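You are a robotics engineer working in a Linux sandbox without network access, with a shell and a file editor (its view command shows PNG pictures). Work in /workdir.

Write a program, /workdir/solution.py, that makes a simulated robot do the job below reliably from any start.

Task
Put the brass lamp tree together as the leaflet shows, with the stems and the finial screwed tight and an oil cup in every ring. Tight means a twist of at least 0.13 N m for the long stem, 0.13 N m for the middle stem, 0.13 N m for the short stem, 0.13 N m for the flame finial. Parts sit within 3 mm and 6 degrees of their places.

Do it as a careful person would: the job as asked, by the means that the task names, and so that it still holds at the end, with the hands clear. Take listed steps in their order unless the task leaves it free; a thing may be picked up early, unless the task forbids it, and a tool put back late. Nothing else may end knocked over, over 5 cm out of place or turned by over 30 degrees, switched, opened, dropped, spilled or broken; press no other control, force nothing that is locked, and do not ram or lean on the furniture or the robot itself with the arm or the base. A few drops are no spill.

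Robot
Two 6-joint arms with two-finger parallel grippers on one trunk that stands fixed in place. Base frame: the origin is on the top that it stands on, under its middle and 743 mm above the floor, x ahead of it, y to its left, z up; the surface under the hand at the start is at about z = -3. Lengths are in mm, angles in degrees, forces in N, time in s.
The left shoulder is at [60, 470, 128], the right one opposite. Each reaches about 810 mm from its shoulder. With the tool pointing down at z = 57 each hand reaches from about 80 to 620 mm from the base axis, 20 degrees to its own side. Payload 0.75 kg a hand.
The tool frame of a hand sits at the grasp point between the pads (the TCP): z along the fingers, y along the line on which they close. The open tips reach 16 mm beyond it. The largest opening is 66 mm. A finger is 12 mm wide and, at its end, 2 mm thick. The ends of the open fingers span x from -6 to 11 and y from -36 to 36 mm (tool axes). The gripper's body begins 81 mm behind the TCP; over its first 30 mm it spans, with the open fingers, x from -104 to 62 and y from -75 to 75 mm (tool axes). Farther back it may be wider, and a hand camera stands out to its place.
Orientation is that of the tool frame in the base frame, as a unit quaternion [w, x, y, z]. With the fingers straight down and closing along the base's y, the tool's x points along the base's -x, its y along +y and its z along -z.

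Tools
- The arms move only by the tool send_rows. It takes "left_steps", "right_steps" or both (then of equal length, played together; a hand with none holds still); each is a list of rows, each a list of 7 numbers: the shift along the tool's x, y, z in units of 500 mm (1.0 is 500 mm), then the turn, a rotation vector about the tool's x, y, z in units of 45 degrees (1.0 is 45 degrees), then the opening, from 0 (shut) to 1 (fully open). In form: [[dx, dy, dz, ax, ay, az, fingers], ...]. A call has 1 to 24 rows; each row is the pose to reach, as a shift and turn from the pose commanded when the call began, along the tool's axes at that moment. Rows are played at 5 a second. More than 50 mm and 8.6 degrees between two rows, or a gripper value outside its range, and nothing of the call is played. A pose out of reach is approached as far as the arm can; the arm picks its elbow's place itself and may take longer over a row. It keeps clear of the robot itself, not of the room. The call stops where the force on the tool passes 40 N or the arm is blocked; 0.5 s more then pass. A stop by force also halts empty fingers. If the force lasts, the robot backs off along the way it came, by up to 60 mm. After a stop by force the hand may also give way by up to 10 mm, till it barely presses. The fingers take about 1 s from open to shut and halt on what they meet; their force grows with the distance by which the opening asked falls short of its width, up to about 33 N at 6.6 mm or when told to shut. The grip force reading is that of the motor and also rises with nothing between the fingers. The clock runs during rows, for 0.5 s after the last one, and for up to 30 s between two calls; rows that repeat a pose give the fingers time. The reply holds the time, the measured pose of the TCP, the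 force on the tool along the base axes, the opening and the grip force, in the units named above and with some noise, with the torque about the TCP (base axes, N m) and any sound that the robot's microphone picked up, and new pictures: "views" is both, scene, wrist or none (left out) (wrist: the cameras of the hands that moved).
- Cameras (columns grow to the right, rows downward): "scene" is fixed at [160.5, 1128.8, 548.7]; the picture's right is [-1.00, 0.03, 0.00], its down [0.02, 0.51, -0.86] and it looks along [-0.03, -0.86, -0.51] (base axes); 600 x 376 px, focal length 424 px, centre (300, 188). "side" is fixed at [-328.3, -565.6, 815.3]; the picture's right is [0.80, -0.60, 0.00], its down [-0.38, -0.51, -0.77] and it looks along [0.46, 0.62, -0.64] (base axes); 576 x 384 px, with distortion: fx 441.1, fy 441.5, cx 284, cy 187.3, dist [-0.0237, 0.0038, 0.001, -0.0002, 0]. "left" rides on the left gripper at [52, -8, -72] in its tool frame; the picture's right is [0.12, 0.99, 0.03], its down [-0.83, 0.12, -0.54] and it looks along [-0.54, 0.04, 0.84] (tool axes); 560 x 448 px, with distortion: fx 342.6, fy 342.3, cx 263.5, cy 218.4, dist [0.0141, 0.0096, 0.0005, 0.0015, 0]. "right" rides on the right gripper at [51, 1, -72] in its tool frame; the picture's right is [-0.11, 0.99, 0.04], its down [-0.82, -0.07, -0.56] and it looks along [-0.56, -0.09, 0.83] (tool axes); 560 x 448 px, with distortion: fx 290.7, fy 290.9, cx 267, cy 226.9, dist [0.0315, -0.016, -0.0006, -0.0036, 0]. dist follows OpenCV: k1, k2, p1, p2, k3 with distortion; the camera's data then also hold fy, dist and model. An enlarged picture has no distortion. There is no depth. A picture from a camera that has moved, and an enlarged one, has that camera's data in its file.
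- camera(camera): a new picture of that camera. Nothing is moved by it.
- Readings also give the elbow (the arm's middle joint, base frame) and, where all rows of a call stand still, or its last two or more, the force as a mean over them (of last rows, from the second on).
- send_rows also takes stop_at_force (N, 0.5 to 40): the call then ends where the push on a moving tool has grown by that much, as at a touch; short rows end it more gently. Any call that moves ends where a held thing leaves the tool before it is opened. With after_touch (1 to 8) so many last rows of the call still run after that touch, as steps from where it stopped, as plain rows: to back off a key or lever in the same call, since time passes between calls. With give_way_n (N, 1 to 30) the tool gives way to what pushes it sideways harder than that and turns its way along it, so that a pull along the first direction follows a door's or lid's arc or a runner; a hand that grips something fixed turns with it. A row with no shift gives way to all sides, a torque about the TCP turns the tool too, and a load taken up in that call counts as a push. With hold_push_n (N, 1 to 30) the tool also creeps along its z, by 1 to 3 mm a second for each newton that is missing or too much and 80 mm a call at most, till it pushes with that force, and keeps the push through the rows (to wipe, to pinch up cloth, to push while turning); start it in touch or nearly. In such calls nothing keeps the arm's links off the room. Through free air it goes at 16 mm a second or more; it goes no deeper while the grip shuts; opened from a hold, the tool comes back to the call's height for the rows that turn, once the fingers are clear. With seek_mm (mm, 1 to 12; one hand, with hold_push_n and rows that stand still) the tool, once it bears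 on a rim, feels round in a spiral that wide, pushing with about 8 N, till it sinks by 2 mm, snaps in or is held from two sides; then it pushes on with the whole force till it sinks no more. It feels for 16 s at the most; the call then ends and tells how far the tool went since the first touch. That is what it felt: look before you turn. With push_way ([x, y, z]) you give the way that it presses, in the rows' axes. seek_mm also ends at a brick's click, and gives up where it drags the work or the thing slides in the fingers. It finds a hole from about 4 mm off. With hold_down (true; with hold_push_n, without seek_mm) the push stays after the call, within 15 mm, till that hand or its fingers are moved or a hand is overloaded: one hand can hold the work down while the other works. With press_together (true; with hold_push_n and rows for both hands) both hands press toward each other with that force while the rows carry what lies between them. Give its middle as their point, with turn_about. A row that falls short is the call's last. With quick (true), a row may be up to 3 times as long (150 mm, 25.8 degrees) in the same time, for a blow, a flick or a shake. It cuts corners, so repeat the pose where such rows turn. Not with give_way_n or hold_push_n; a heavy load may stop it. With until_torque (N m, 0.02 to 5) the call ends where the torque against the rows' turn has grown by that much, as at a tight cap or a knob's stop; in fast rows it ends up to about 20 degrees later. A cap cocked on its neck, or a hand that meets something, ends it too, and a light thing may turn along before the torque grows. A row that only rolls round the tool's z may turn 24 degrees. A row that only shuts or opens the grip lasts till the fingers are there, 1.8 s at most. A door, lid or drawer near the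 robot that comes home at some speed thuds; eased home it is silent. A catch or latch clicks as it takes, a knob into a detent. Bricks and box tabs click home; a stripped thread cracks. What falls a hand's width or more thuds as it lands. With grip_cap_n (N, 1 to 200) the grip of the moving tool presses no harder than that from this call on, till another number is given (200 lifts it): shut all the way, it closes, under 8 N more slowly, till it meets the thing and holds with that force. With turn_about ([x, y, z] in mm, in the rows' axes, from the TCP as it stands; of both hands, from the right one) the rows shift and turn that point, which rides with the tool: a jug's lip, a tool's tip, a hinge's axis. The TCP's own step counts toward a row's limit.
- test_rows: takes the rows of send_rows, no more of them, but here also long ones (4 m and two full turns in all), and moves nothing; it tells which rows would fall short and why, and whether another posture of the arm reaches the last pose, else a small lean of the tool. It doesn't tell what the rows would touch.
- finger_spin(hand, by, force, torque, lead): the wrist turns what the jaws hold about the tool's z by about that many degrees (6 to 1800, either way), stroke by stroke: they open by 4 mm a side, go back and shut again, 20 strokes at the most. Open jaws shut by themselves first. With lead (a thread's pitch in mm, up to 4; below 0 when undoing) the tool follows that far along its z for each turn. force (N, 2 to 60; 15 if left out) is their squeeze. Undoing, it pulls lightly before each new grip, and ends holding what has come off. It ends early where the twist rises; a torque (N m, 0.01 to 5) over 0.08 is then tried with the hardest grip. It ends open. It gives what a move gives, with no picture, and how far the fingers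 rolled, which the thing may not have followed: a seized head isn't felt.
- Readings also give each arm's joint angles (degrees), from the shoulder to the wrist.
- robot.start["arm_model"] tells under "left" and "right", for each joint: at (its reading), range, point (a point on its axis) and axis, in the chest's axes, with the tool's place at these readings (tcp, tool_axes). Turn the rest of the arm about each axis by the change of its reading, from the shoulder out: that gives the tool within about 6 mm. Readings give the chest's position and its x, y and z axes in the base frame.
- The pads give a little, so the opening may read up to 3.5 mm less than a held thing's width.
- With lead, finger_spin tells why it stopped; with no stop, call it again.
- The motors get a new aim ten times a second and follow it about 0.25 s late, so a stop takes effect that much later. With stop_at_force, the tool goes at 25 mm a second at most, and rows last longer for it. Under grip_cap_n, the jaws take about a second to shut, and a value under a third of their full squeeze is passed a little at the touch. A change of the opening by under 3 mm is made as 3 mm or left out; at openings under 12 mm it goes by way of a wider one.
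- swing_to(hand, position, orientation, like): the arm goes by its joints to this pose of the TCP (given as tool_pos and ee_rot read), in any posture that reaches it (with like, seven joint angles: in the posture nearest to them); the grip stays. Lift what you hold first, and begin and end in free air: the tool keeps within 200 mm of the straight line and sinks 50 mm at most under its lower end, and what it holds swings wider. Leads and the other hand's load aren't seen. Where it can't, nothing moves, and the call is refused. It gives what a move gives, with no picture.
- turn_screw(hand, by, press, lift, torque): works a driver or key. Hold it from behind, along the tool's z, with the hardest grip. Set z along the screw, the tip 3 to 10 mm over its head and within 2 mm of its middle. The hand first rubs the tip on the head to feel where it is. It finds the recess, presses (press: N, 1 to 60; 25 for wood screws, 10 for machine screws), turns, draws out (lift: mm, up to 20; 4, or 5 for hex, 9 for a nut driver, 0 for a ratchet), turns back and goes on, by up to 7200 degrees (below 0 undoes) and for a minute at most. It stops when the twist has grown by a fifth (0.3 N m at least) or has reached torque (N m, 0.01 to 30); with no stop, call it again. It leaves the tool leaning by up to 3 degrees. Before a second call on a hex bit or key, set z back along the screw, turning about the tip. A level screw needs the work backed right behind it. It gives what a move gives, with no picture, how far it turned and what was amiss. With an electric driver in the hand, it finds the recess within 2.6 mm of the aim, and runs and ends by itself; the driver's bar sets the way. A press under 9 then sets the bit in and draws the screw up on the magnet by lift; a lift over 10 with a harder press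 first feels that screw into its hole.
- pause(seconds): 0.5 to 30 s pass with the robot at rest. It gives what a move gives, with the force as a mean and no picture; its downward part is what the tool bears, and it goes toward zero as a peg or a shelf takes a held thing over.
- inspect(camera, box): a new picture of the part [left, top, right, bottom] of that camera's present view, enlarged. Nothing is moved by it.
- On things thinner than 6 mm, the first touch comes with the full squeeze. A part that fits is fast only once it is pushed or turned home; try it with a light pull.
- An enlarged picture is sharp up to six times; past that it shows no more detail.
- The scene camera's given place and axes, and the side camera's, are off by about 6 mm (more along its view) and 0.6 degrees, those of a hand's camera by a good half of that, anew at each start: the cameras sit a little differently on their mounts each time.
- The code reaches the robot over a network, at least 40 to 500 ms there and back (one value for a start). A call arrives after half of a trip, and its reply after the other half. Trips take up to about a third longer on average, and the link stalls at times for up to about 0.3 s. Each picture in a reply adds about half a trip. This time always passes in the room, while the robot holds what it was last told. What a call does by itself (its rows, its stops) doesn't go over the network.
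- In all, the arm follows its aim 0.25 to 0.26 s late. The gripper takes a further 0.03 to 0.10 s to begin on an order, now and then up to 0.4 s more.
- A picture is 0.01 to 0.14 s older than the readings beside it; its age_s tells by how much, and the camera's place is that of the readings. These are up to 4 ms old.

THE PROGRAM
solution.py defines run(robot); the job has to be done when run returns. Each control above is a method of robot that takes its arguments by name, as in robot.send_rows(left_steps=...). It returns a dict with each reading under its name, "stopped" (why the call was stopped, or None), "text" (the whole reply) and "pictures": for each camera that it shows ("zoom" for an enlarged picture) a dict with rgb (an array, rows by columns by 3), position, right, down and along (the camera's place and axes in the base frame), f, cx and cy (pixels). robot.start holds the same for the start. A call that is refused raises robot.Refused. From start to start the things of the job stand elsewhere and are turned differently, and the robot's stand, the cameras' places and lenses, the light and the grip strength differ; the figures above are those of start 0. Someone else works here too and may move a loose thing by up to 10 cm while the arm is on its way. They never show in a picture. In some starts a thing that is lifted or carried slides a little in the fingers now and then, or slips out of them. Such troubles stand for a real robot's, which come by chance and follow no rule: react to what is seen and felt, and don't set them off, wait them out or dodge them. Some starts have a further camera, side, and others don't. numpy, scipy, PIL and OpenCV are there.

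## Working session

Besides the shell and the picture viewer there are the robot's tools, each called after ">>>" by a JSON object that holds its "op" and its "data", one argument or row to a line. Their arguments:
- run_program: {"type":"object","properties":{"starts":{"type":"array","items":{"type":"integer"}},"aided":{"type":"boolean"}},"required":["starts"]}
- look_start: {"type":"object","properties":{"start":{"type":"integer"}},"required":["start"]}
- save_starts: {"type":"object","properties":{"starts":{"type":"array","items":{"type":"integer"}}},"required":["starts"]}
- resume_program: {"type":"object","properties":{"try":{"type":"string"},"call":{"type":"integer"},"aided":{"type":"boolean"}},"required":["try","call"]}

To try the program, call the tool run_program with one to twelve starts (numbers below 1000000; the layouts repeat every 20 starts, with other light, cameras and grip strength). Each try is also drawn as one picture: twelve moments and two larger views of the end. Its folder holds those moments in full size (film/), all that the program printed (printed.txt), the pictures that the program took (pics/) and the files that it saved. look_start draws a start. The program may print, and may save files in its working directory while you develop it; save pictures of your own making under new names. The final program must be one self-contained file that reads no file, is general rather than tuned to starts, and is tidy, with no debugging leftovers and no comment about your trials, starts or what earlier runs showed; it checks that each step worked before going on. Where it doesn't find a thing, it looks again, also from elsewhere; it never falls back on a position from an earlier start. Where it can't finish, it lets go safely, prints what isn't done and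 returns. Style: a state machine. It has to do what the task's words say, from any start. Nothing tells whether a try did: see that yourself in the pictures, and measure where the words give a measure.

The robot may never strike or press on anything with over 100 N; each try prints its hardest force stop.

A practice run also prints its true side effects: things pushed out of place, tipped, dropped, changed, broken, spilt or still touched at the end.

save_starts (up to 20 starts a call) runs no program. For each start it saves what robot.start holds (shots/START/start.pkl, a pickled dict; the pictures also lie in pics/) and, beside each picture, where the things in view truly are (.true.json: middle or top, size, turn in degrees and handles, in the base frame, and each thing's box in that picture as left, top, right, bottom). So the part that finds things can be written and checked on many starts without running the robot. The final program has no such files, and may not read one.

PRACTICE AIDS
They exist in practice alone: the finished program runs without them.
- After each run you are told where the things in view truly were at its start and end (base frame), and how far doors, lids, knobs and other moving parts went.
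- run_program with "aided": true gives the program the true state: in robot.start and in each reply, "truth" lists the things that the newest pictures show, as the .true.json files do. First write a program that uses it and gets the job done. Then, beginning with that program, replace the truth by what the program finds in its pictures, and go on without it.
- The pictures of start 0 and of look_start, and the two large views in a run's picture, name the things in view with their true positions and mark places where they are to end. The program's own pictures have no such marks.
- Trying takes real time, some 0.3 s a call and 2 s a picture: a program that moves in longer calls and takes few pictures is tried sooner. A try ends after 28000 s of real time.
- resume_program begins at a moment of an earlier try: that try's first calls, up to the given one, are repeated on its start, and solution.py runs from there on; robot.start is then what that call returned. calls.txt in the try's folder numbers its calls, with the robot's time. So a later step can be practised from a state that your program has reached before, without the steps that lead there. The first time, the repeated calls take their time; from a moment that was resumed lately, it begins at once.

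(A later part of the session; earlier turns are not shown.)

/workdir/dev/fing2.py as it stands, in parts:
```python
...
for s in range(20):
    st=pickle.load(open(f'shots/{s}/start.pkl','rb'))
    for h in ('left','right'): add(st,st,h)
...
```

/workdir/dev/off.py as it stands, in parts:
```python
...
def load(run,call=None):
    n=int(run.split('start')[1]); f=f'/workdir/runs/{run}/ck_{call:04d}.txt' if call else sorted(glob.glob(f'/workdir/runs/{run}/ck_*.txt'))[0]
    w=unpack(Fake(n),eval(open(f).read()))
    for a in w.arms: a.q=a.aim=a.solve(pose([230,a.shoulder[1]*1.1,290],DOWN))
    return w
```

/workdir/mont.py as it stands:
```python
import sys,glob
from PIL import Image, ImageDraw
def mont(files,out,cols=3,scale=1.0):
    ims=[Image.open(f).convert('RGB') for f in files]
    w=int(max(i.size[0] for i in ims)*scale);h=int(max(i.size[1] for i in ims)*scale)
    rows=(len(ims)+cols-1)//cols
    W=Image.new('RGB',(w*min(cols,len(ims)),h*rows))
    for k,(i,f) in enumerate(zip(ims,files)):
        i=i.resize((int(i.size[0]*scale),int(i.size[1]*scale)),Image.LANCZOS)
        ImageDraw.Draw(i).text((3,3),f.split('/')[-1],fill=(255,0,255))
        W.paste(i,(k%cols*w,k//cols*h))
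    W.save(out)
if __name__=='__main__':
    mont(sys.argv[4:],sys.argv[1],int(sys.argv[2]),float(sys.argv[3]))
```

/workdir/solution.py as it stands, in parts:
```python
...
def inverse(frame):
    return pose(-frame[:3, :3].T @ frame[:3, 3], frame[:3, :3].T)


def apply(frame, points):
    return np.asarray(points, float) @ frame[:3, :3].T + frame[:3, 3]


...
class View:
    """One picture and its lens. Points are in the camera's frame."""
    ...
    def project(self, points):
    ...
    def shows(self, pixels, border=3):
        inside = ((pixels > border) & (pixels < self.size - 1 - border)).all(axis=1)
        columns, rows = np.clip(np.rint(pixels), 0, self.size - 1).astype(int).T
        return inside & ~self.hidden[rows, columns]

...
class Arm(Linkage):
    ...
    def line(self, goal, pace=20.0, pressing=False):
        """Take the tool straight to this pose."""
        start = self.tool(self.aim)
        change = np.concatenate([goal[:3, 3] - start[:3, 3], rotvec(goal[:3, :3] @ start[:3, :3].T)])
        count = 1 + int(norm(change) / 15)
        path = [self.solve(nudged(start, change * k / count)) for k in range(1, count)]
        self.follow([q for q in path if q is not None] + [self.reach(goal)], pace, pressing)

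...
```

View /workdir/runs/021_start3/film.png

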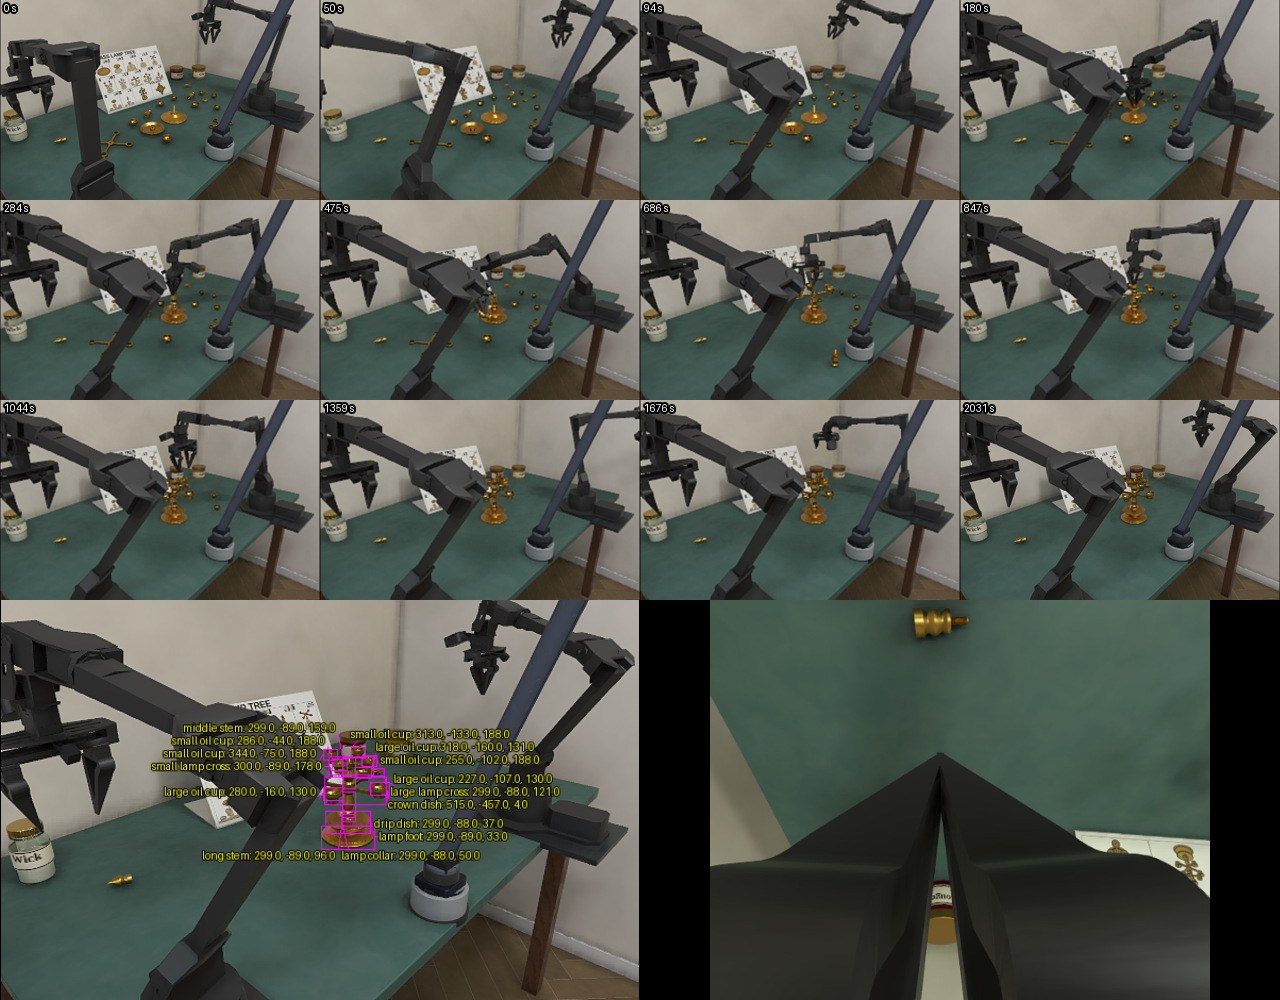

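```bash
cd /workdir && grep -vE "  move|match |identify|in hand|STATE check|  roll True" runs/021_start5/dev.txt | cut -c1-170 | sed -n '1,200p' | grep -vE "PRESS|CHECKPOINT ON" | head -75
```

```text
[0 t0] STATE survey
[92 t129] STATE search
[92 t129] STATE choose_site
[101 t156] CHECKPOINT site
[101 t156] SITE [269.  107.7] table -2.35 scale 99.67 [ 0.5 -0.2  0.8  1.   1.5  1. ] [-2.  -0.1 -0.2  7.5  0.4 -3.8]
[101 t156] STATE clear_way
[103 t158] PICK left drip dish 0 [246.9 271.1 -15.9] cost 3.25 leans 0 0 to [269.  107.7  32.8] FINAL
[124 t196] PICK left collar 0 [363.5  60.5 -43.1] cost 4.02 leans 0 0 to [268.9 107.3  47.5] FINAL
[148 t244] PICK right long stem 93.70 [345.6 -89.1 -24.3] cost 66.77 leans 0 0 to [ 200.  -200.    16.4] 
[151 t251] PRINT Trouble: the long stem is not where it was
[151 t251] STATE recover
[151 t251] STATE search
[169 t272] PICK left long stem 93.70 [351.5  22.3 203.3] cost 47.35 leans 45 49 to [420.  520.   -2.7] 
[185 t304] PICK left long stem 0 [420.4 520.5  99.7] cost 5.25 leans 0 0 to [269.4 108.3  63.4] FINAL
[206 t344] STATE screw
[244 t426] TEXT send_rows stopped in row 7 (left hand): the torque grew by the amount asked; the commanded pose is now the measured one
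[244 t426]   roll False q [ 74.8 -80.5] T [0.37, 0.24, -0.4] 28.90
[252 t463] TEXT finger_spin fingers rolled: 140.0 | strokes: 4 | stopped: the twist at the wrist rose to the torque asked for
[256 t468] PICK left large cross 0 [288.6 452.3 -11.3] cost 6.17 leans 0 0 to [269.1 109.4 129.4] FINAL
[282 t515] PICK left large cup 0 [409.8 220.8  20.7] cost 4.95 leans 0 0 to [185.5 107.8 133.6] FINAL
[303 t553] PICK left large cup 0 [378.6 658.9 -24.9] cost 9.53 leans 0 0 to [353.1 107.6 134.8] FINAL
[317 t586] SLID large cup [-0.2  0.2  4.8 -0.6 -0.1 -0. ]
[334 t620] PICK right large cup 0 [ 309.  -236.3   75.9] cost 18.00 leans 20 20 to [267.9  23.6 134. ] FINAL
[353 t655] PICK right large cup 0 [ 104.9 -301.1   31.9] cost 37.14 leans 0 0 to [140.  40.  -2.] 
[372 t698] PICK left large cup 0 [ 140.5   41.6 -139.8] cost 8.63 leans 0 0 to [271.3 192.5 133.3] FINAL
[391 t734] PICK left middle stem 94.70 [ 93.6 105.6 244.6] cost 61.66 leans 0 0 to [ 20. 140.  16.] 
[409 t778] PICK left middle stem 94.70 [ 22.5 135.7  33.7] cost 31.23 leans 50 45 to [ 80.  140.   -1.8] 
[424 t809] PICK left middle stem 0 [ 82.1 139.1  -0.1] cost 6.10 leans 0 0 to [267.9 109.7 142. ] FINAL
[437 t838] STATE screw
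[483 t937] TEXT send_rows stopped in row 10 (left hand): the torque grew by the amount asked; the commanded pose is now the measured one
[483 t937]   roll False q [ 86.9 -44.9] T [0.12, 0.18, -0.48] 26.60
[493 t982] TEXT finger_spin fingers rolled: 95.0 | strokes: 3 | stopped: the grip shut on nothing
[497 t987] PRINT Trouble: the middle stem is not on its stud
[497 t987] STATE recover
[500 t994] STATE search
[500 t994] PICK left small cross 0 [161.4 -72.1  -5.4] cost 10.08 leans 10 10 to [268.7 107.6 196.6] FINAL
[502 t1001] TEXT send_rows stops so far: 1, the hardest at 43 N | stopped in row 14 (left hand): the force on the tool passed its limit at 43 N (the readings are from aft
[502 t1001] PRINT Trouble: the left arm was stopped: stopped in row 14 (left hand): the force on the tool passed its limit at 43 N (the readings are from after the stop);
[502 t1001] STATE recover
[502 t1001] STATE search
[502 t1001] PICK left small cross 0 [161.4 -72.1  -5.4] cost 8.73 leans 0 0 to [268.7 107.6 196.6] FINAL
[503 t1002] TEXT send_rows stops so far: 1, the hardest at 43 N
[505 t1004] TEXT send_rows stops so far: 2, the hardest at 43 N | stopped in row 4 (left hand): the force on the tool passed its limit at 42 N (the readings are from afte
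[505 t1004] PRINT Trouble: the left arm was stopped: stopped in row 4 (left hand): the force on the tool passed its limit at 42 N (the readings are from after the stop); 
[505 t1004] STATE recover
[506 t1006] TEXT send_rows stops so far: 2, the hardest at 43 N
[507 t1009] TEXT send_rows stops so far: 2, the hardest at 43 N
[508 t1010] TEXT send_rows stops so far: 2, the hardest at 43 N
[508 t1010] STATE search
[508 t1010] PICK left small cross 0 [160.8 -73.1  -5.3] cost 8.79 leans 0 0 to [268.7 107.6 196.6] FINAL
[509 t1012] TEXT send_rows stops so far: 2, the hardest at 43 N
[511 t1015] TEXT send_rows stops so far: 2, the hardest at 43 N
[512 t1018] TEXT send_rows stops so far: 2, the hardest at 43 N
[513 t1019] TEXT send_rows stops so far: 2, the hardest at 43 N
[514 t1022] TEXT send_rows stops so far: 2, the hardest at 43 N
[516 t1026] TEXT send_rows stops so far: 2, the hardest at 43 N
[519 t1029] TEXT send_rows stops so far: 2, the hardest at 43 N
[520 t1031] TEXT send_rows stops so far: 2, the hardest at 43 N
[521 t1033] TEXT send_rows stops so far: 2, the hardest at 43 N
[522 t1034] TEXT send_rows stops so far: 2, the hardest at 43 N
[523 t1036] TEXT send_rows stops so far: 2, the hardest at 43 N
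[524 t1038] TEXT send_rows stops so far: 2, the hardest at 43 N
[525 t1039] TEXT send_rows stops so far: 2, the hardest at 43 N
[526 t1042] TEXT send_rows stops so far: 2, the hardest at 43 N
[527 t1044] TEXT send_rows stops so far: 2, the hardest at 43 N
[528 t1046] TEXT send_rows stops so far: 2, the hardest at 43 N
[529 t1048] TEXT send_rows stops so far: 2, the hardest at 43 N
[530 t1050] TEXT send_rows stops so far: 2, the hardest at 43 N
[531 t1050] PICK left small cup 0 [ 102.5 -177.1   13.8] cost 20.38 leans 30 30 to [232.7  75.6 201. ] FINAL
[532 t1057] TEXT send_rows stops so far: 2, the hardest at 43 N
[534 t1060] TEXT send_rows stops so far: 2, the hardest at 43 N
[535 t1062] TEXT send_rows stops so far: 2, the hardest at 43 N
[536 t1063] TEXT send_rows stops so far: 2, the hardest at 43 N
[537 t1066] TEXT send_rows stops so far: 2, the hardest at 43 N
[539 t1070] TEXT send_rows stops so far: 2, the hardest at 43 N
```

```bash
cd /workdir && sed -n '/^\[474 /,/^\[502 /p' runs/021_start5/dev.txt | cut -c1-200; grep -E "PRINT|PICK" runs/021_start5/dev.txt | tail -12 | cut -c1-140; cd runs/021_start5; python3 ../../mont.py /tmp/a.png 4 0.55 m0151.jpg $(ls m04[6-9]*.jpg)
```

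```text
[508 t1010] PICK left small cross 0 [160.8 -73.1  -5.3] cost 8.79 leans 0 0 to [268.7 107.6 196.6] FINAL
[531 t1050] PICK left small cup 0 [ 102.5 -177.1   13.8] cost 20.38 leans 30 30 to [232.7  75.6 201. ] FINAL
[551 t1088] PICK left small cup 0 [298.5 -41.   69.7] cost 33.55 leans 50 50 to [309.4 147.3 200.3] FINAL
[553 t1100] PRINT Trouble: the small cup is not where it was
[903 t1624] PRINT Trouble: not found: small cup
[1170 t2023] PRINT Trouble: not found: small cup
[1374 t2326] PRINT Trouble: not found: small cup
[1635 t2775] PRINT Trouble: not found: small cup
[1887 t3223] PRINT Trouble: not found: small cup
[2188 t3702] PRINT Trouble: not found: small cup
[2469 t4199] PRINT Trouble: not found: small cup
[2471 t4207] PRINT Not done: small cup small cup small cup short stem crown dish finial
```

View /tmp/a.png

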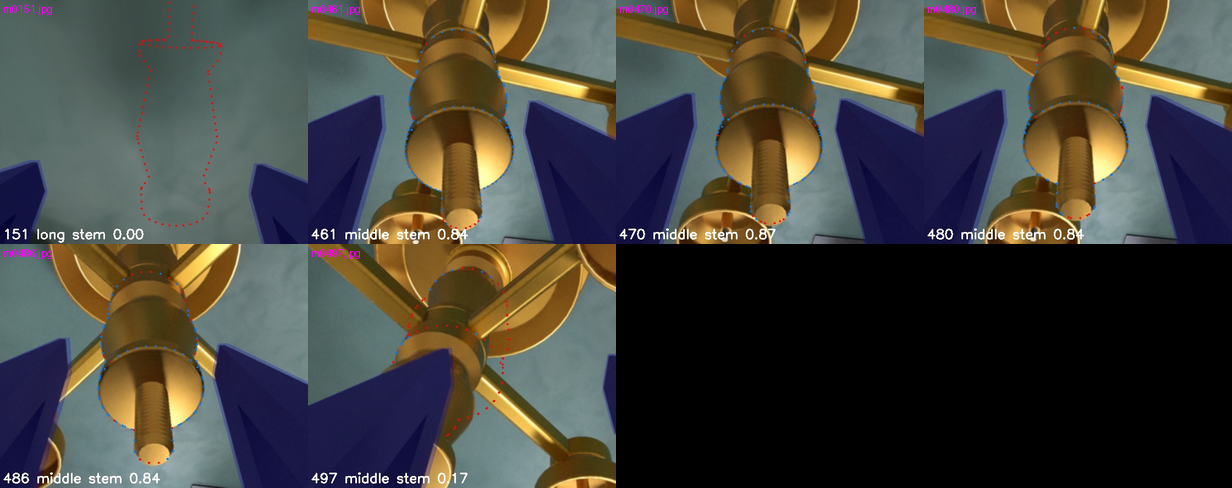

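```bash
cd /workdir && grep -vE "stops so far: [0-9]+, the hardest at [0-9]+ N$" runs/021_start0/dev.txt | cut -c1-190 | awk -F'[][ ]' '$2<=100' | head -120
```

```text
[0 t0] STATE survey
[1 t2]   move l 4 [312. 435. 290.] err [ 0.8 -0.3  0.5] dq [ 0.08  0.3  -0.36 -0.15  0.27  0.39] F [6.7, -2.7, 6.2] w 66.00
[2 t4]   move r 7 [ 354.8 -508.4  290. ] err [-0.2 -0.1 -1.8] dq [ 0.09  0.19  0.15 -0.18  0.09 -0.06] F [0.2, 1.0, -6.0] w 66.00
[3 t7]   move r 1 [ 230. -517.  290.] err [1.6 0.  0.4] dq [ 0.04  0.09 -0.13  0.09 -0.29  0.29] F [6.1, 1.2, 4.8] w 66.00
[4 t10]   move l 1 [300.2 164.8 314.6] err [ 0.9  0.1 -1.6] dq [ 0.01  0.11  0.12  0.19 -0.1  -0.1 ] F [-6.9, 6.8, -8.3] w 66.00
[6 t10] identify drip dish 0 [255.3 160.5 -57.6] 0.59 0.80
[7 t10] identify middle stem 94.70 [486.6 253.  171.8] 0.62 0.71
[8 t15]   move l 1 [402.9 223.7 289. ] err [-0.9 -0.6  0.8] dq [-0.05 -0.28  0.29 -0.27 -0.34 -0.09] F [4.6, -4.1, 1.9] w 66.00
[10 t15] identify middle stem 94.70 [474.3 255.6 168.4] 0.71 0.76
[11 t15] identify large cup 0 [362.2 -26.8  80.9] 0.82 0.88
[12 t15] identify small cup 0 [421.7 124.6 -69. ] 0.88 0.93
[14 t22]   move l 1 [ 58.5 112.6 318.8] err [ 1.5  0.2 -2.4] dq [ 0.17 -0.    0.47  0.15 -0.21 -0.06] F [0.8, 8.4, -8.1] w 66.00
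[16 t22] identify drip dish 0 [216.3 285.7 -72.6] 0.79 0.79
[18 t32]   move l 1 [147.3 294.4 318.8] err [0.5 0.4 2.2] dq [ 0.12 -0.18 -0.32  0.07  0.02  0.52] F [0.5, -6.5, 6.3] w 66.00
[20 t32] identify foot 0 [235.7 142.6 -68.7] 0.94 0.94
[21 t38]   move l 1 [282.6 391.5 318.8] err [-0.2 -0.2 -2.2] dq [-0.13  0.22  0.28  0.09  0.09 -0.09] F [-7.1, 1.2, -7.2] w 66.00
[23 t38] identify large cup 0 [424.2 509.7  28.6] 0.91 0.94
[24 t38] identify middle stem 94.70 [459.1 227.2 166.2] 0.84 0.89
[25 t45]   move l 1 [455.1 332.7 314.6] err [ 0.1  0.6 -0.1] dq [-0.1   0.06 -0.01  0.39  0.13 -0.3 ] F [-11.5, 5.2, -8.3] w 66.00
[27 t45] identify foot 0 [242.4 145.4  41.5] 0.92 0.94
[28 t45] identify drip dish 0 [211.7 287.7   0.5] 0.95 0.98
[30 t50]   move l 1 [449.8 575.3 314.6] err [ 2.  -0.9  1.7] dq [-0.17  0.29 -0.64  0.01  0.14  0.43] F [9.9, 0.2, 6.5] w 66.00
[32 t50] identify large cup 0 [416.  499.5  71.7] 0.90 0.94
[33 t50] identify middle stem 94.70 [459.7 224.7 162.9] 0.72 0.75
[34 t57]   move l 1 [244.1 630.  318.8] err [-1.2 -0.4 -1.7] dq [ 0.23 -0.17  0.49 -0.18 -0.12 -0.18] F [4.6, 3.0, 5.1] w 66.00
[36 t57] identify short stem 96.80 [270.6 671.8 213. ] 0.60 0.65
[37 t64]   move l 1 [107.4 648.4 318.8] err [-0.  -0.1 -0.5] dq [ 0.03  0.02  0.09 -0.03  0.02  0.03] F [1.3, 4.1, 6.4] w 66.00
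[39 t70]   move l 1 [230. 517. 290.] err [-1.1  0.8  0.5] dq [ 0.36 -0.2   0.02 -0.    0.07  0.34] F [4.1, 2.3, 5.7] w 66.00
[41 t78]   move r 1 [ 301.  -112.8  312.8] err [-1.4 -0.1 -0.8] dq [ 0.05 -0.13  0.35  0.26 -0.02  0.4 ] F [-7.4, -13.5, -11.8] w 66.00
[43 t78] identify large cup 0 [356.1 -45.7 -64.3] 0.93 0.97
[44 t78] identify crown dish 0 [ 132.  -211.2   23.2] 0.93 0.95
[45 t78] identify small cup 0 [ 380.  -183.3  -58.3] 0.85 0.86
[46 t78] identify large cup 0 [ 256.5 -230.9   53.8] 0.91 0.95
[47 t78] identify small cup 0 [ 322.9 -301.7   84.5] 0.88 0.91
[48 t78] identify collar 0 [  75.7 -123.2    0.8] 0.87 0.88
[49 t85]   move r 1 [ 428.9 -142.8  307.6] err [ 0.3 -0.4  2. ] dq [-0.   -0.08 -0.2  -0.14  0.03 -0.13] F [11.8, 12.0, 8.8] w 66.00
[51 t85] identify long stem 93.70 [ 509.1 -178.8  200.3] 0.85 0.89
[52 t85] identify crown dish 0 [ 143.6 -207.2   60.7] 0.90 0.92
[53 t85] identify small cup 0 [431.1 147.9 -86.2] 0.89 0.92
[54 t85] identify small cup 0 [ 374.9 -316.1   72. ] 0.90 0.93
[55 t85] identify finial 83.70 [ 195.1 -264.   204.9] 0.84 0.89
[57 t95]   move r 1 [  77.2 -151.   312.9] err [-0.1 -0.3  0.7] dq [ 0.09 -0.14  0.   -0.13 -0.05 -0.25] F [1.9, 9.4, 4.7] w 66.00
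[59 t95] identify crown dish 0 [ 137.9 -200.   -18.6] 0.86 0.87
[60 t95] identify large cup 0 [ 260.5 -226.   -10.2] 0.95 0.97
[61 t102]   move r 1 [ 139.6 -282.   312.8] err [-0.5  0.1 -0.7] dq [ 0.12  0.01  0.13  0.03 -0.03  0.18] F [0.8, 6.1, 6.4] w 66.00
[63 t102] identify crown dish 0 [ 138.8 -198.2  -83.3] 0.86 0.88
[64 t102] identify collar 0 [  72.2 -117.   -48.5] 0.82 0.83
[66 t114]   move r 1 [ 283.2 -357.   312.8] err [ 0.1  0.3 -0.7] dq [ 0.29  0.22 -0.06 -0.3   0.16  0.1 ] F [-6.3, -2.2, -6.9] w 66.00
[68 t114] identify drip dish 0 [ 486.  -454.3  -28.4] 0.28 0.40
[69 t114] identify drip dish 0 [ 627.2 -382.7   -7.2] 0.29 0.36
[70 t114] identify long stem 93.70 [ 499.5 -172.5  201.3] 0.90 0.94
[71 t114] identify small cup 0 [ 378.  -172.3   47.7] 0.90 0.94
[72 t121]   move r 1 [ 472.2 -423.9  307.5] err [-0.4  0.1 -1. ] dq [-0.26 -0.05  0.35  0.61 -0.1  -0.25] F [-10.5, 1.5, -7.6] w 66.00
[74 t121] identify drip dish 0 [ 594.2 -371.6  -19.8] 0.36 0.59
[75 t121] identify drip dish 0 [ 450.5 -445.9  -28.6] 0.33 0.56
[76 t121] identify large cup 0 [ 245.6 -215.3  -38.1] 0.76 0.78
[77 t121] identify small cup 0 [ 369.9 -170.   -62.9] 0.81 0.84
[78 t127]   move r 1 [ 483.  -613.3  312.7] err [-0.6 -0.4  1.5] dq [-0.09 -0.28  0.15  0.04 -0.2   0.07] F [-13.6, 6.0, -11.1] w 66.00
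[80 t132]   move r 1 [ 249.  -617.1  312.7] err [ 1.  -0.4  1.9] dq [ 0.09  0.23 -0.6  -0.01  0.27  0.3 ] F [6.9, -3.6, 6.2] w 66.00
[82 t132] identify small cup 0 [ 319.1 -280.9   70.6] 0.90 0.95
[83 t132] identify small cup 0 [ 383.1 -296.7   60.5] 0.91 0.97
[85 t143]   move r 1 [ 106.7 -683.   312.7] err [ 0.1 -0.3  0.8] dq [ 0.27 -0.03 -0.13 -0.29 -0.05  0.06] F [2.2, -5.0, 6.2] w 66.00
[87 t143] STATE search
[88 t147]   move r 1 [  80.5 -600.8  254.1] err [-0.5 -0.2  0.1] dq [-0.41  0.18 -0.1   0.13  0.15 -0.45] F [2.4, -3.0, 6.2] w 66.00
[90 t150] TEXT send_rows stops so far: 1, the hardest at 41 N | stopped in row 8 (right hand): the force on the tool passed its limit at 41 N (the readings are from after the stop); the comm
[90 t150] PRINT Trouble: the right arm was stopped: stopped in row 8 (right hand): the force on the tool passed its limit at 41 N (the readings are from after the stop); the commanded pose i
[90 t150] STATE recover
[90 t150] STATE search
[91 t152]   move r 1 [  69.5 -694.8  243.8] err [ 1.1  0.8 -1.1] dq [ 0.2  -0.13  0.3   0.07 -0.12  0.06] F [-1.7, -6.5, 4.9] w 66.00
[94 t157]   move r 1 [  62.7 -592.4  254.1] err [-0.1 -0.2 -0.7] dq [ 0.15 -0.24  0.23 -0.15 -0.39  0.71] F [0.2, -1.4, 3.2] w 66.00
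[96 t162]   move r 1 [-196.5 -661.2  254.1] err [ 1.1 -1.9 -1.3] dq [ 0.22  0.25 -0.04  0.26  0.1  -0.15] F [6.7, 5.2, -6.3] w 66.00
```

View /workdir/runs/021_start0/film.png

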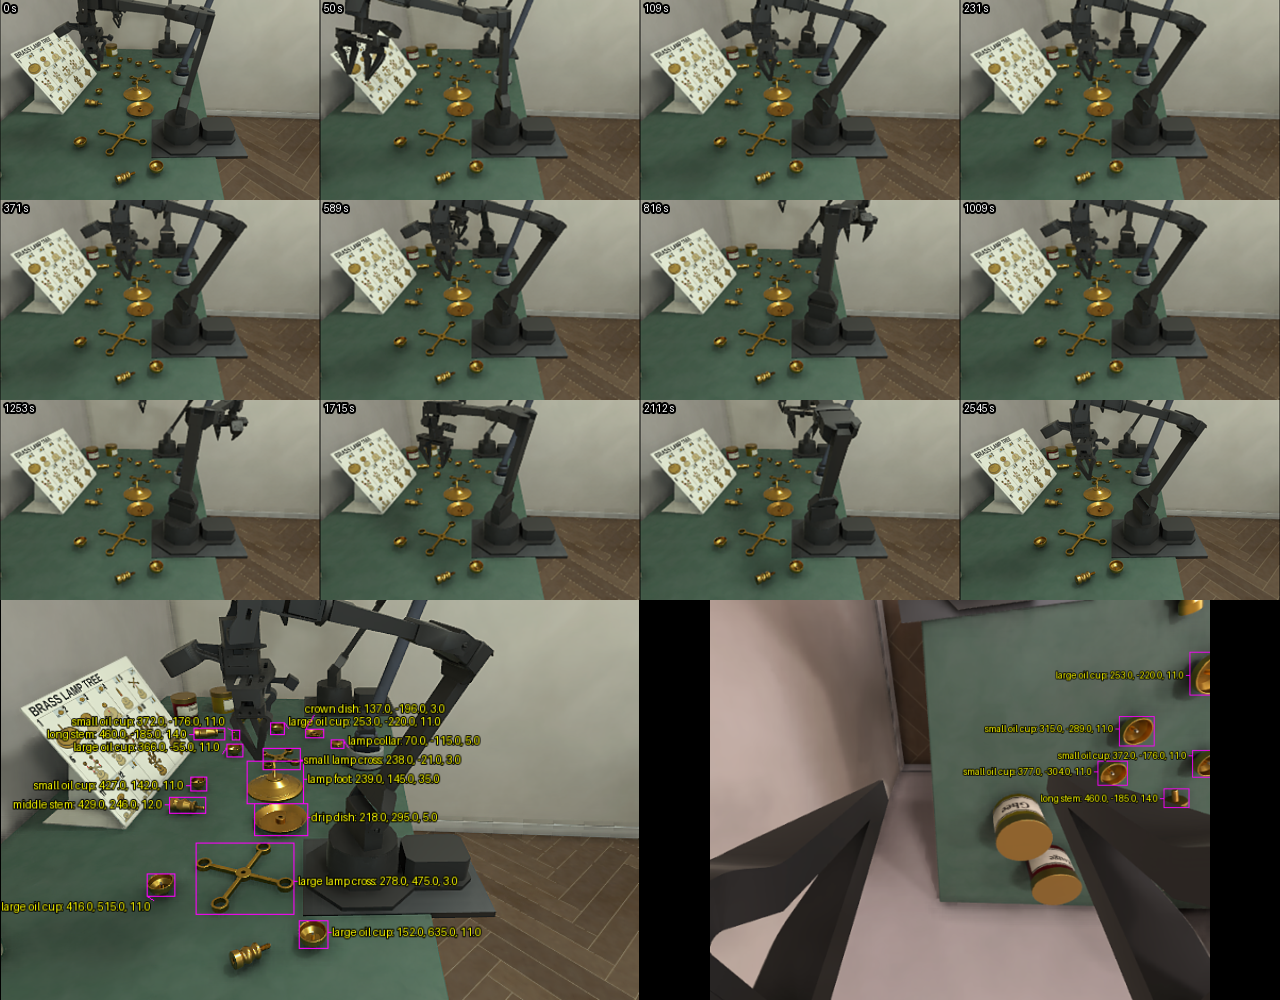

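```bash
cd /workdir && ls runs/021_start0/pics | head -70 | tr '\n' ' '; cd runs/021_start0/pics; python3 ../../../mont.py /tmp/a.png 5 0.5 $(ls *_left.png | head -10) $(ls *_right.png | head -10)
```

```text
000_left.json 000_left.png 000_right.json 000_right.png 000_scene.json 000_scene.png 000_side.json 000_side.png 006_left.json 006_left.png 007_zoom.json 007_zoom.png 008_zoom.json 008_zoom.png 011_left.json 011_left.png 012_zoom.json 012_zoom.png 013_zoom.json 013_zoom.png 014_zoom.json 014_zoom.png 015_zoom.json 015_zoom.png 018_left.json 018_left.png 019_zoom.json 019_zoom.png 023_left.json 023_left.png 024_zoom.json 024_zoom.png 028_left.json 028_left.png 029_zoom.json 029_zoom.png 030_zoom.json 030_zoom.png 033_left.json 033_left.png 034_zoom.json 034_zoom.png 035_zoom.json 035_zoom.png 036_zoom.json 036_zoom.png 039_left.json 039_left.png 040_zoom.json 040_zoom.png 041_zoom.json 041_zoom.png 044_left.json 044_left.png 045_zoom.json 045_zoom.png 048_left.json 048_left.png 054_right.json 054_right.png 055_zoom.json 055_zoom.png 056_zoom.json 056_zoom.png 057_zoom.json 057_zoom.png 058_zoom.json 058_zoom.png 059_zoom.json 059_zoom.png 
```

View /tmp/a.png

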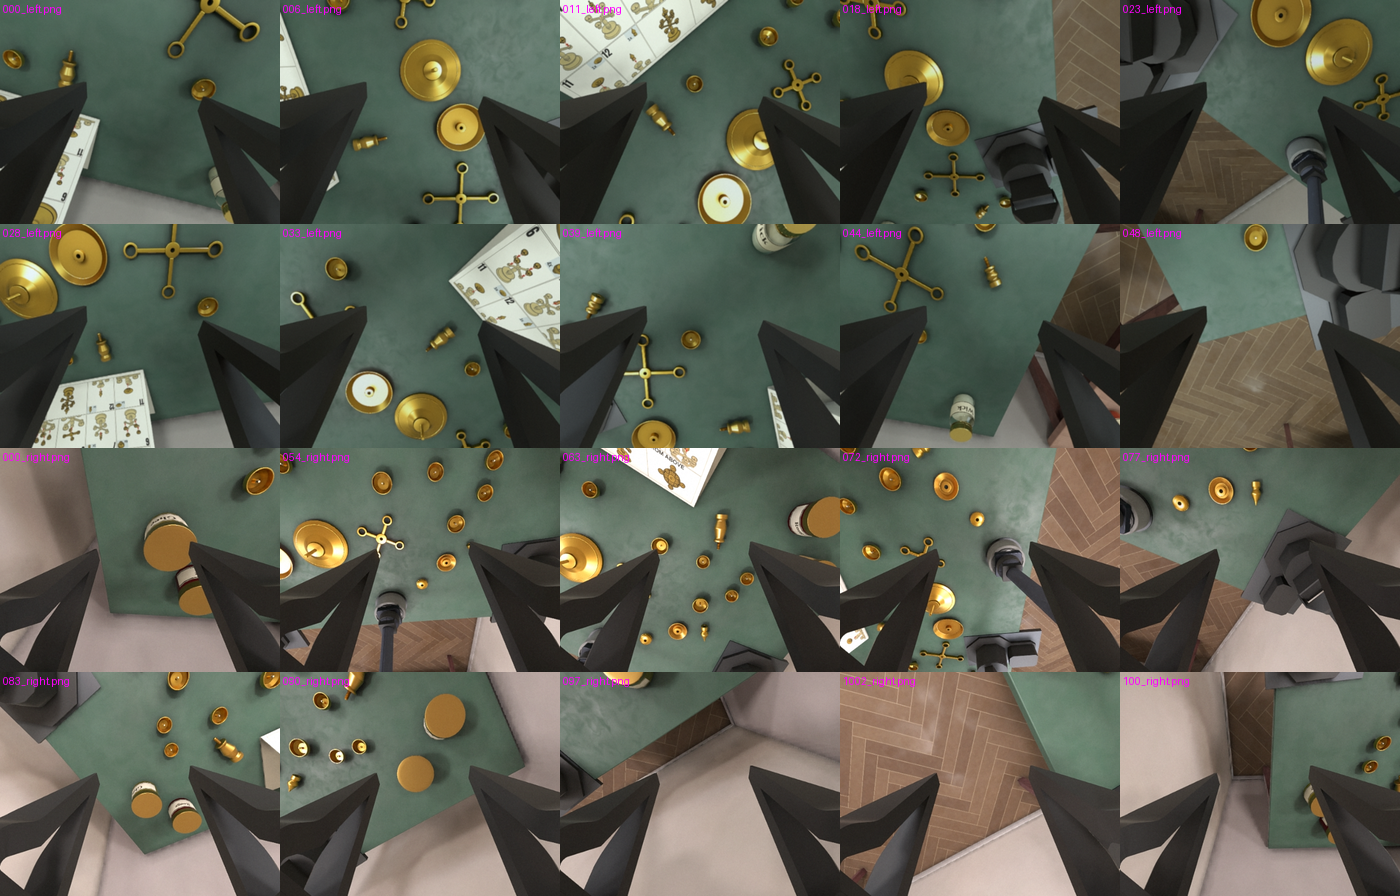

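```bash
cd /workdir && cat > /tmp/ortho.py <<'E'
import pickle,sys,numpy as np,cv2
sys.path.insert(0,'/workdir')
from solution import *
xs=np.arange(900,-300,-6.);ys=np.arange(1000,-1100,-6.)
P=np.stack(np.meshgrid(xs,ys,indexing='ij'),2); P3=np.insert(P.reshape(-1,2),2,-4,axis=1)
out=[]
for s in range(20):
    st=pickle.load(open(f'shots/{s}/start.pkl','rb')); im=np.zeros((len(P3),3),np.float32); best=np.full(len(P3),-9.)
    for c,p in st['pictures'].items():
        v=View(p); q=apply(inverse(v.given),P3); uv=v.project(q); ok=v.shows(uv)&(q[:,2]>50)
        col=np.zeros_like(im); col[ok]=v.image[tuple(np.rint(uv[ok,::-1]).astype(int).T)]
        g=(col[:,1]-col[:,0])/(col[:,1]+col[:,0]+12); sc=np.where(ok,(g>.045)*2+col.mean(1)/255,-9)
        im[sc>best]=col[sc>best]; best=np.maximum(best,sc)
    im=np.ascontiguousarray(im.reshape(len(xs),len(ys),3)[...,::-1]).astype(np.uint8)
    for y in (-800,-600,600,800): cv2.line(im,(int((1000-y)/6),0),(int((1000-y)/6),200),(0,0,255),1)
    for x in (0,700): cv2.line(im,(0,int((900-x)/6)),(400,int((900-x)/6)),(0,0,255),1)
    cv2.putText(im,str(s),(3,20),0,.7,(255,0,255),2); out.append(im)
    sys.stdout.write(f"{s} {np.rint(st['pictures']['scene']['position'])} {np.rint(st['pictures']['side']['position']) if 'side' in st['pictures'] else ''} {st['left_tool_pos']} {st['right_tool_pos']}\n")
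cv2.imwrite('/tmp/a.png',np.vstack([np.hstack(out[i:i+4]) for i in range(0,20,4)]))
E
python3 /tmp/ortho.py
```

```text
0 [ 160. 1129.  549.] [-328. -566.  815.] [346.7, 395.8, 263.1] [394.2, -469.2, 201.6]
1 [ 460. 1382.  532.] [-204.  800. 1244.] [276.3, 85.0, 272.7] [314.8, -158.8, 212.9]
2 [100. 934. 495.] [-463.  897.  898.] [332.9, 116.7, 212.5] [319.6, -149.4, 238.7]
3 [-383.  694.  547.] [-146.  769. 1213.] [393.9, 469.0, 201.9] [362.7, -434.7, 301.7]
4 [-513. -557.  528.] [-427. -619. 1160.] [286.4, 14.9, 205.8] [374.3, -353.6, 278.0]
5 [ 115. 1081.  599.] [-250. -208. 1022.] [304.0, 288.5, 332.6] [286.4, -29.5, 265.3]
6 [-309.  770.  423.] [-336.  875. 1571.] [345.2, 72.5, 220.6] [294.0, -197.9, 301.8]
7 [-583. -443.  508.] [ 833. 1012. 1129.] [286.8, 5.5, 217.3] [275.4, -316.3, 346.6]
8 [ -68. 1261.  709.] [-212. 1152. 1473.] [332.0, 119.5, 217.4] [331.1, -118.5, 217.1]
9 [ 556. 1159.  409.] [-441.  669. 1031.] [350.5, 33.8, 219.1] [417.8, -427.7, 244.4]
10 [-904. 1182.  831.] [-338.  672.  680.] [393.6, 472.2, 201.2] [299.6, -292.3, 320.7]
11 [  98. 1126.  507.] [ 540. 1183. 1040.] [296.7, 193.5, 295.0] [341.1, -85.4, 209.7]
12 [-466. -527.  534.] [ 478. 1262.  968.] [325.5, 135.1, 215.6] [304.6, -180.0, 287.9]
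13 [-370. -514.  546.] [140. 976. 734.] [299.9, 188.1, 302.1] [280.3, -60.0, 216.1]
14 [-510.  782.  458.] [ 618. -682.  696.] [314.1, 162.1, 220.6] [271.0, -98.5, 278.8]
15 [-426. 1278.  672.] [-692.  892. 1499.] [267.3, 233.4, 331.2] [345.1, -66.0, 213.1]
16 [ 618. 1108.  384.] [-123.  711. 1048.] [362.9, 418.2, 300.9] [286.3, -12.8, 216.4]
17 [-243. 1024.  509.] [-405. -560.  796.] [336.6, 474.4, 244.3] [394.6, -470.8, 201.9]
18 [ 149. 1172.  468.] [ -95. -641.  867.] [349.5, 228.3, 210.4] [349.9, -31.9, 208.2]
19 [ 181. 1045.  600.] [-526. 1024.  882.] [287.1, 10.6, 212.2] [304.7, -287.5, 308.6]
```

View /tmp/a.png

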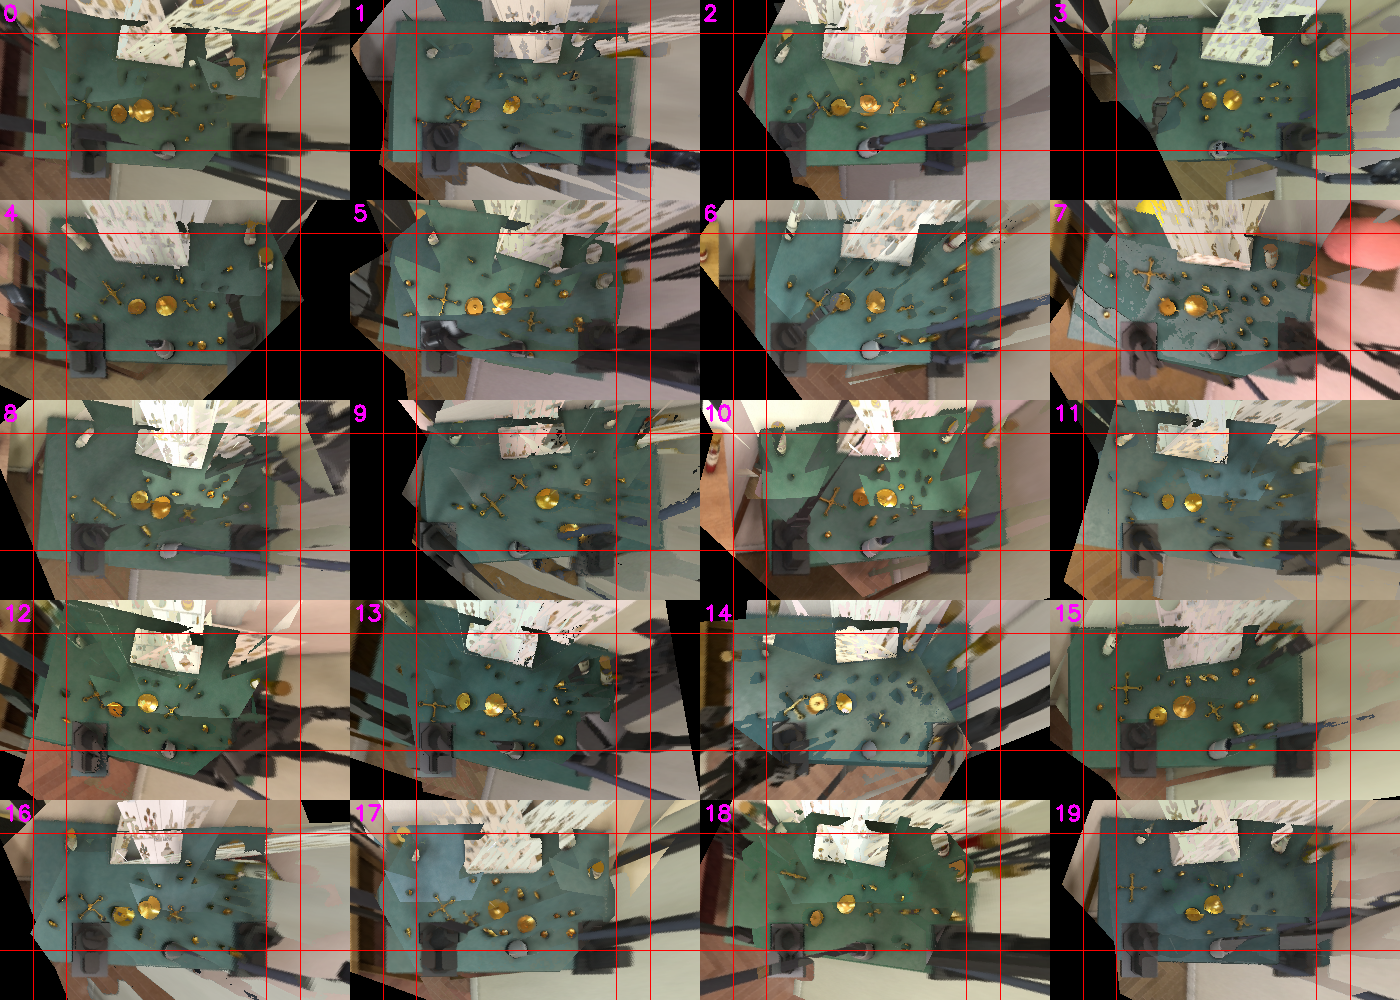

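```bash
cd /workdir && cat > lg.sh <<'E'
#!/bin/sh
# usage: lg.sh RUN from to [exclude-regex]
grep -vE "stops so far: [0-9]+, the hardest at [0-9]+ N$|${4:-XXXX}" /workdir/runs/$1/dev.txt | awk -F'[][ ]' -v a=$2 -v b=$3 '$2>=a && $2<=b' | sed 's/  */ /g' | cut -c1-${5:-170}
E
chmod +x lg.sh; ./lg.sh 021_start1 270 335 "  move"; cd runs/021_start1; python3 ../../mont.py /tmp/a.png 4 0.55 $(ls m02[89]*.jpg m03[0-3]*.jpg | head -12)
```

```text
[271 t434] match left long stem 0.89 at [235.4 69. 52.9] off [ 0.3 -1.7 5.7 0.3 0. -0. ]
[278 t450] roll True q [ 77.3 159.3] T [0.1, 0.0, 0.12] 27.60
[282 t456] match left long stem 0.89 at [235.4 69. 52.9] off [ 0.5 -1.3 4.5 0.3 -0. 0. ]
[287 t466] roll True q [ 77.5 159.6] T [0.25, -0.14, 0.09] 27.60
[291 t472] match left long stem 0.89 at [235.4 69. 52.9] off [ 0.4 -1.5 3.3 0.3 -0. 0. ]
[295 t483] roll True q [ 77.2 159.3] T [-0.18, -0.05, 0.11] 27.90
[299 t489] match left long stem 0.90 at [235.4 69. 52.9] off [ 0.4 -1.4 2.5 0.3 0. -0. ]
[304 t500] TEXT send_rows stopped in row 9 (left hand): the held thing left the tool; the commanded pose is now the measured one
[304 t500] roll False q [ 76.8 116.4] T [-0.1, 0.0, -0.13] 0.00
[308 t506] match left long stem 0.08 at [235.4 69. 52.9] off [ 0.2 -6.3 -3.2 -0.2 -0.1 0. ]
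[308 t506] PRINT Trouble: the long stem is not on its stud
[308 t506] STATE recover
[311 t511] STATE search
[311 t511] PICK left finial 83.70 [424.6 71.9 159.7] cost 31.50 leans 40 44 to [260. 240. -7.4] 
[313 t518] match left finial 0.82 at [424.6 71.9 2.6] off [-0.6 0.1 -0.8 -0.4 -1.1 -0.5]
[319 t528] match left finial 0.96 at [424.8 71.4 46.3] off [ 0.1 0.4 -1.4 1.5 3.8 0.4]
[319 t528] in hand [ 5.2 -0.4 11.2] axis [ 36.5 -0.3 -44.2] w 24.20
[319 t528] SLID finial [ 1.1 -0. 1.1 -0.2 4. -0.2]
[321 t532] match left finial 0.96 at [258.4 239.4 32.5] off [ 0.1 0.7 0.2 1.4 0. -0. ]
[321 t532] in hand [ 5.2 -0.4 11.2] axis [ 35.5 -0.9 -44.9] w 24.20
[327 t542] match left finial 0.96 at [260.3 239.3 -7.4] off [ 0.4 -0.1 0.5 4.3 1.4 -0. ]
[327 t542] PICK left small cup 0 [141.3 85.5 -1.7] cost 27.08 leans 0 0 to [ 60. 120. -7.4] 
[329 t546] match left small cup 0.97 at [141.3 85.5 -7.4] off [-0.8 0.8 0.2 0. 0.4 -0. ]
```

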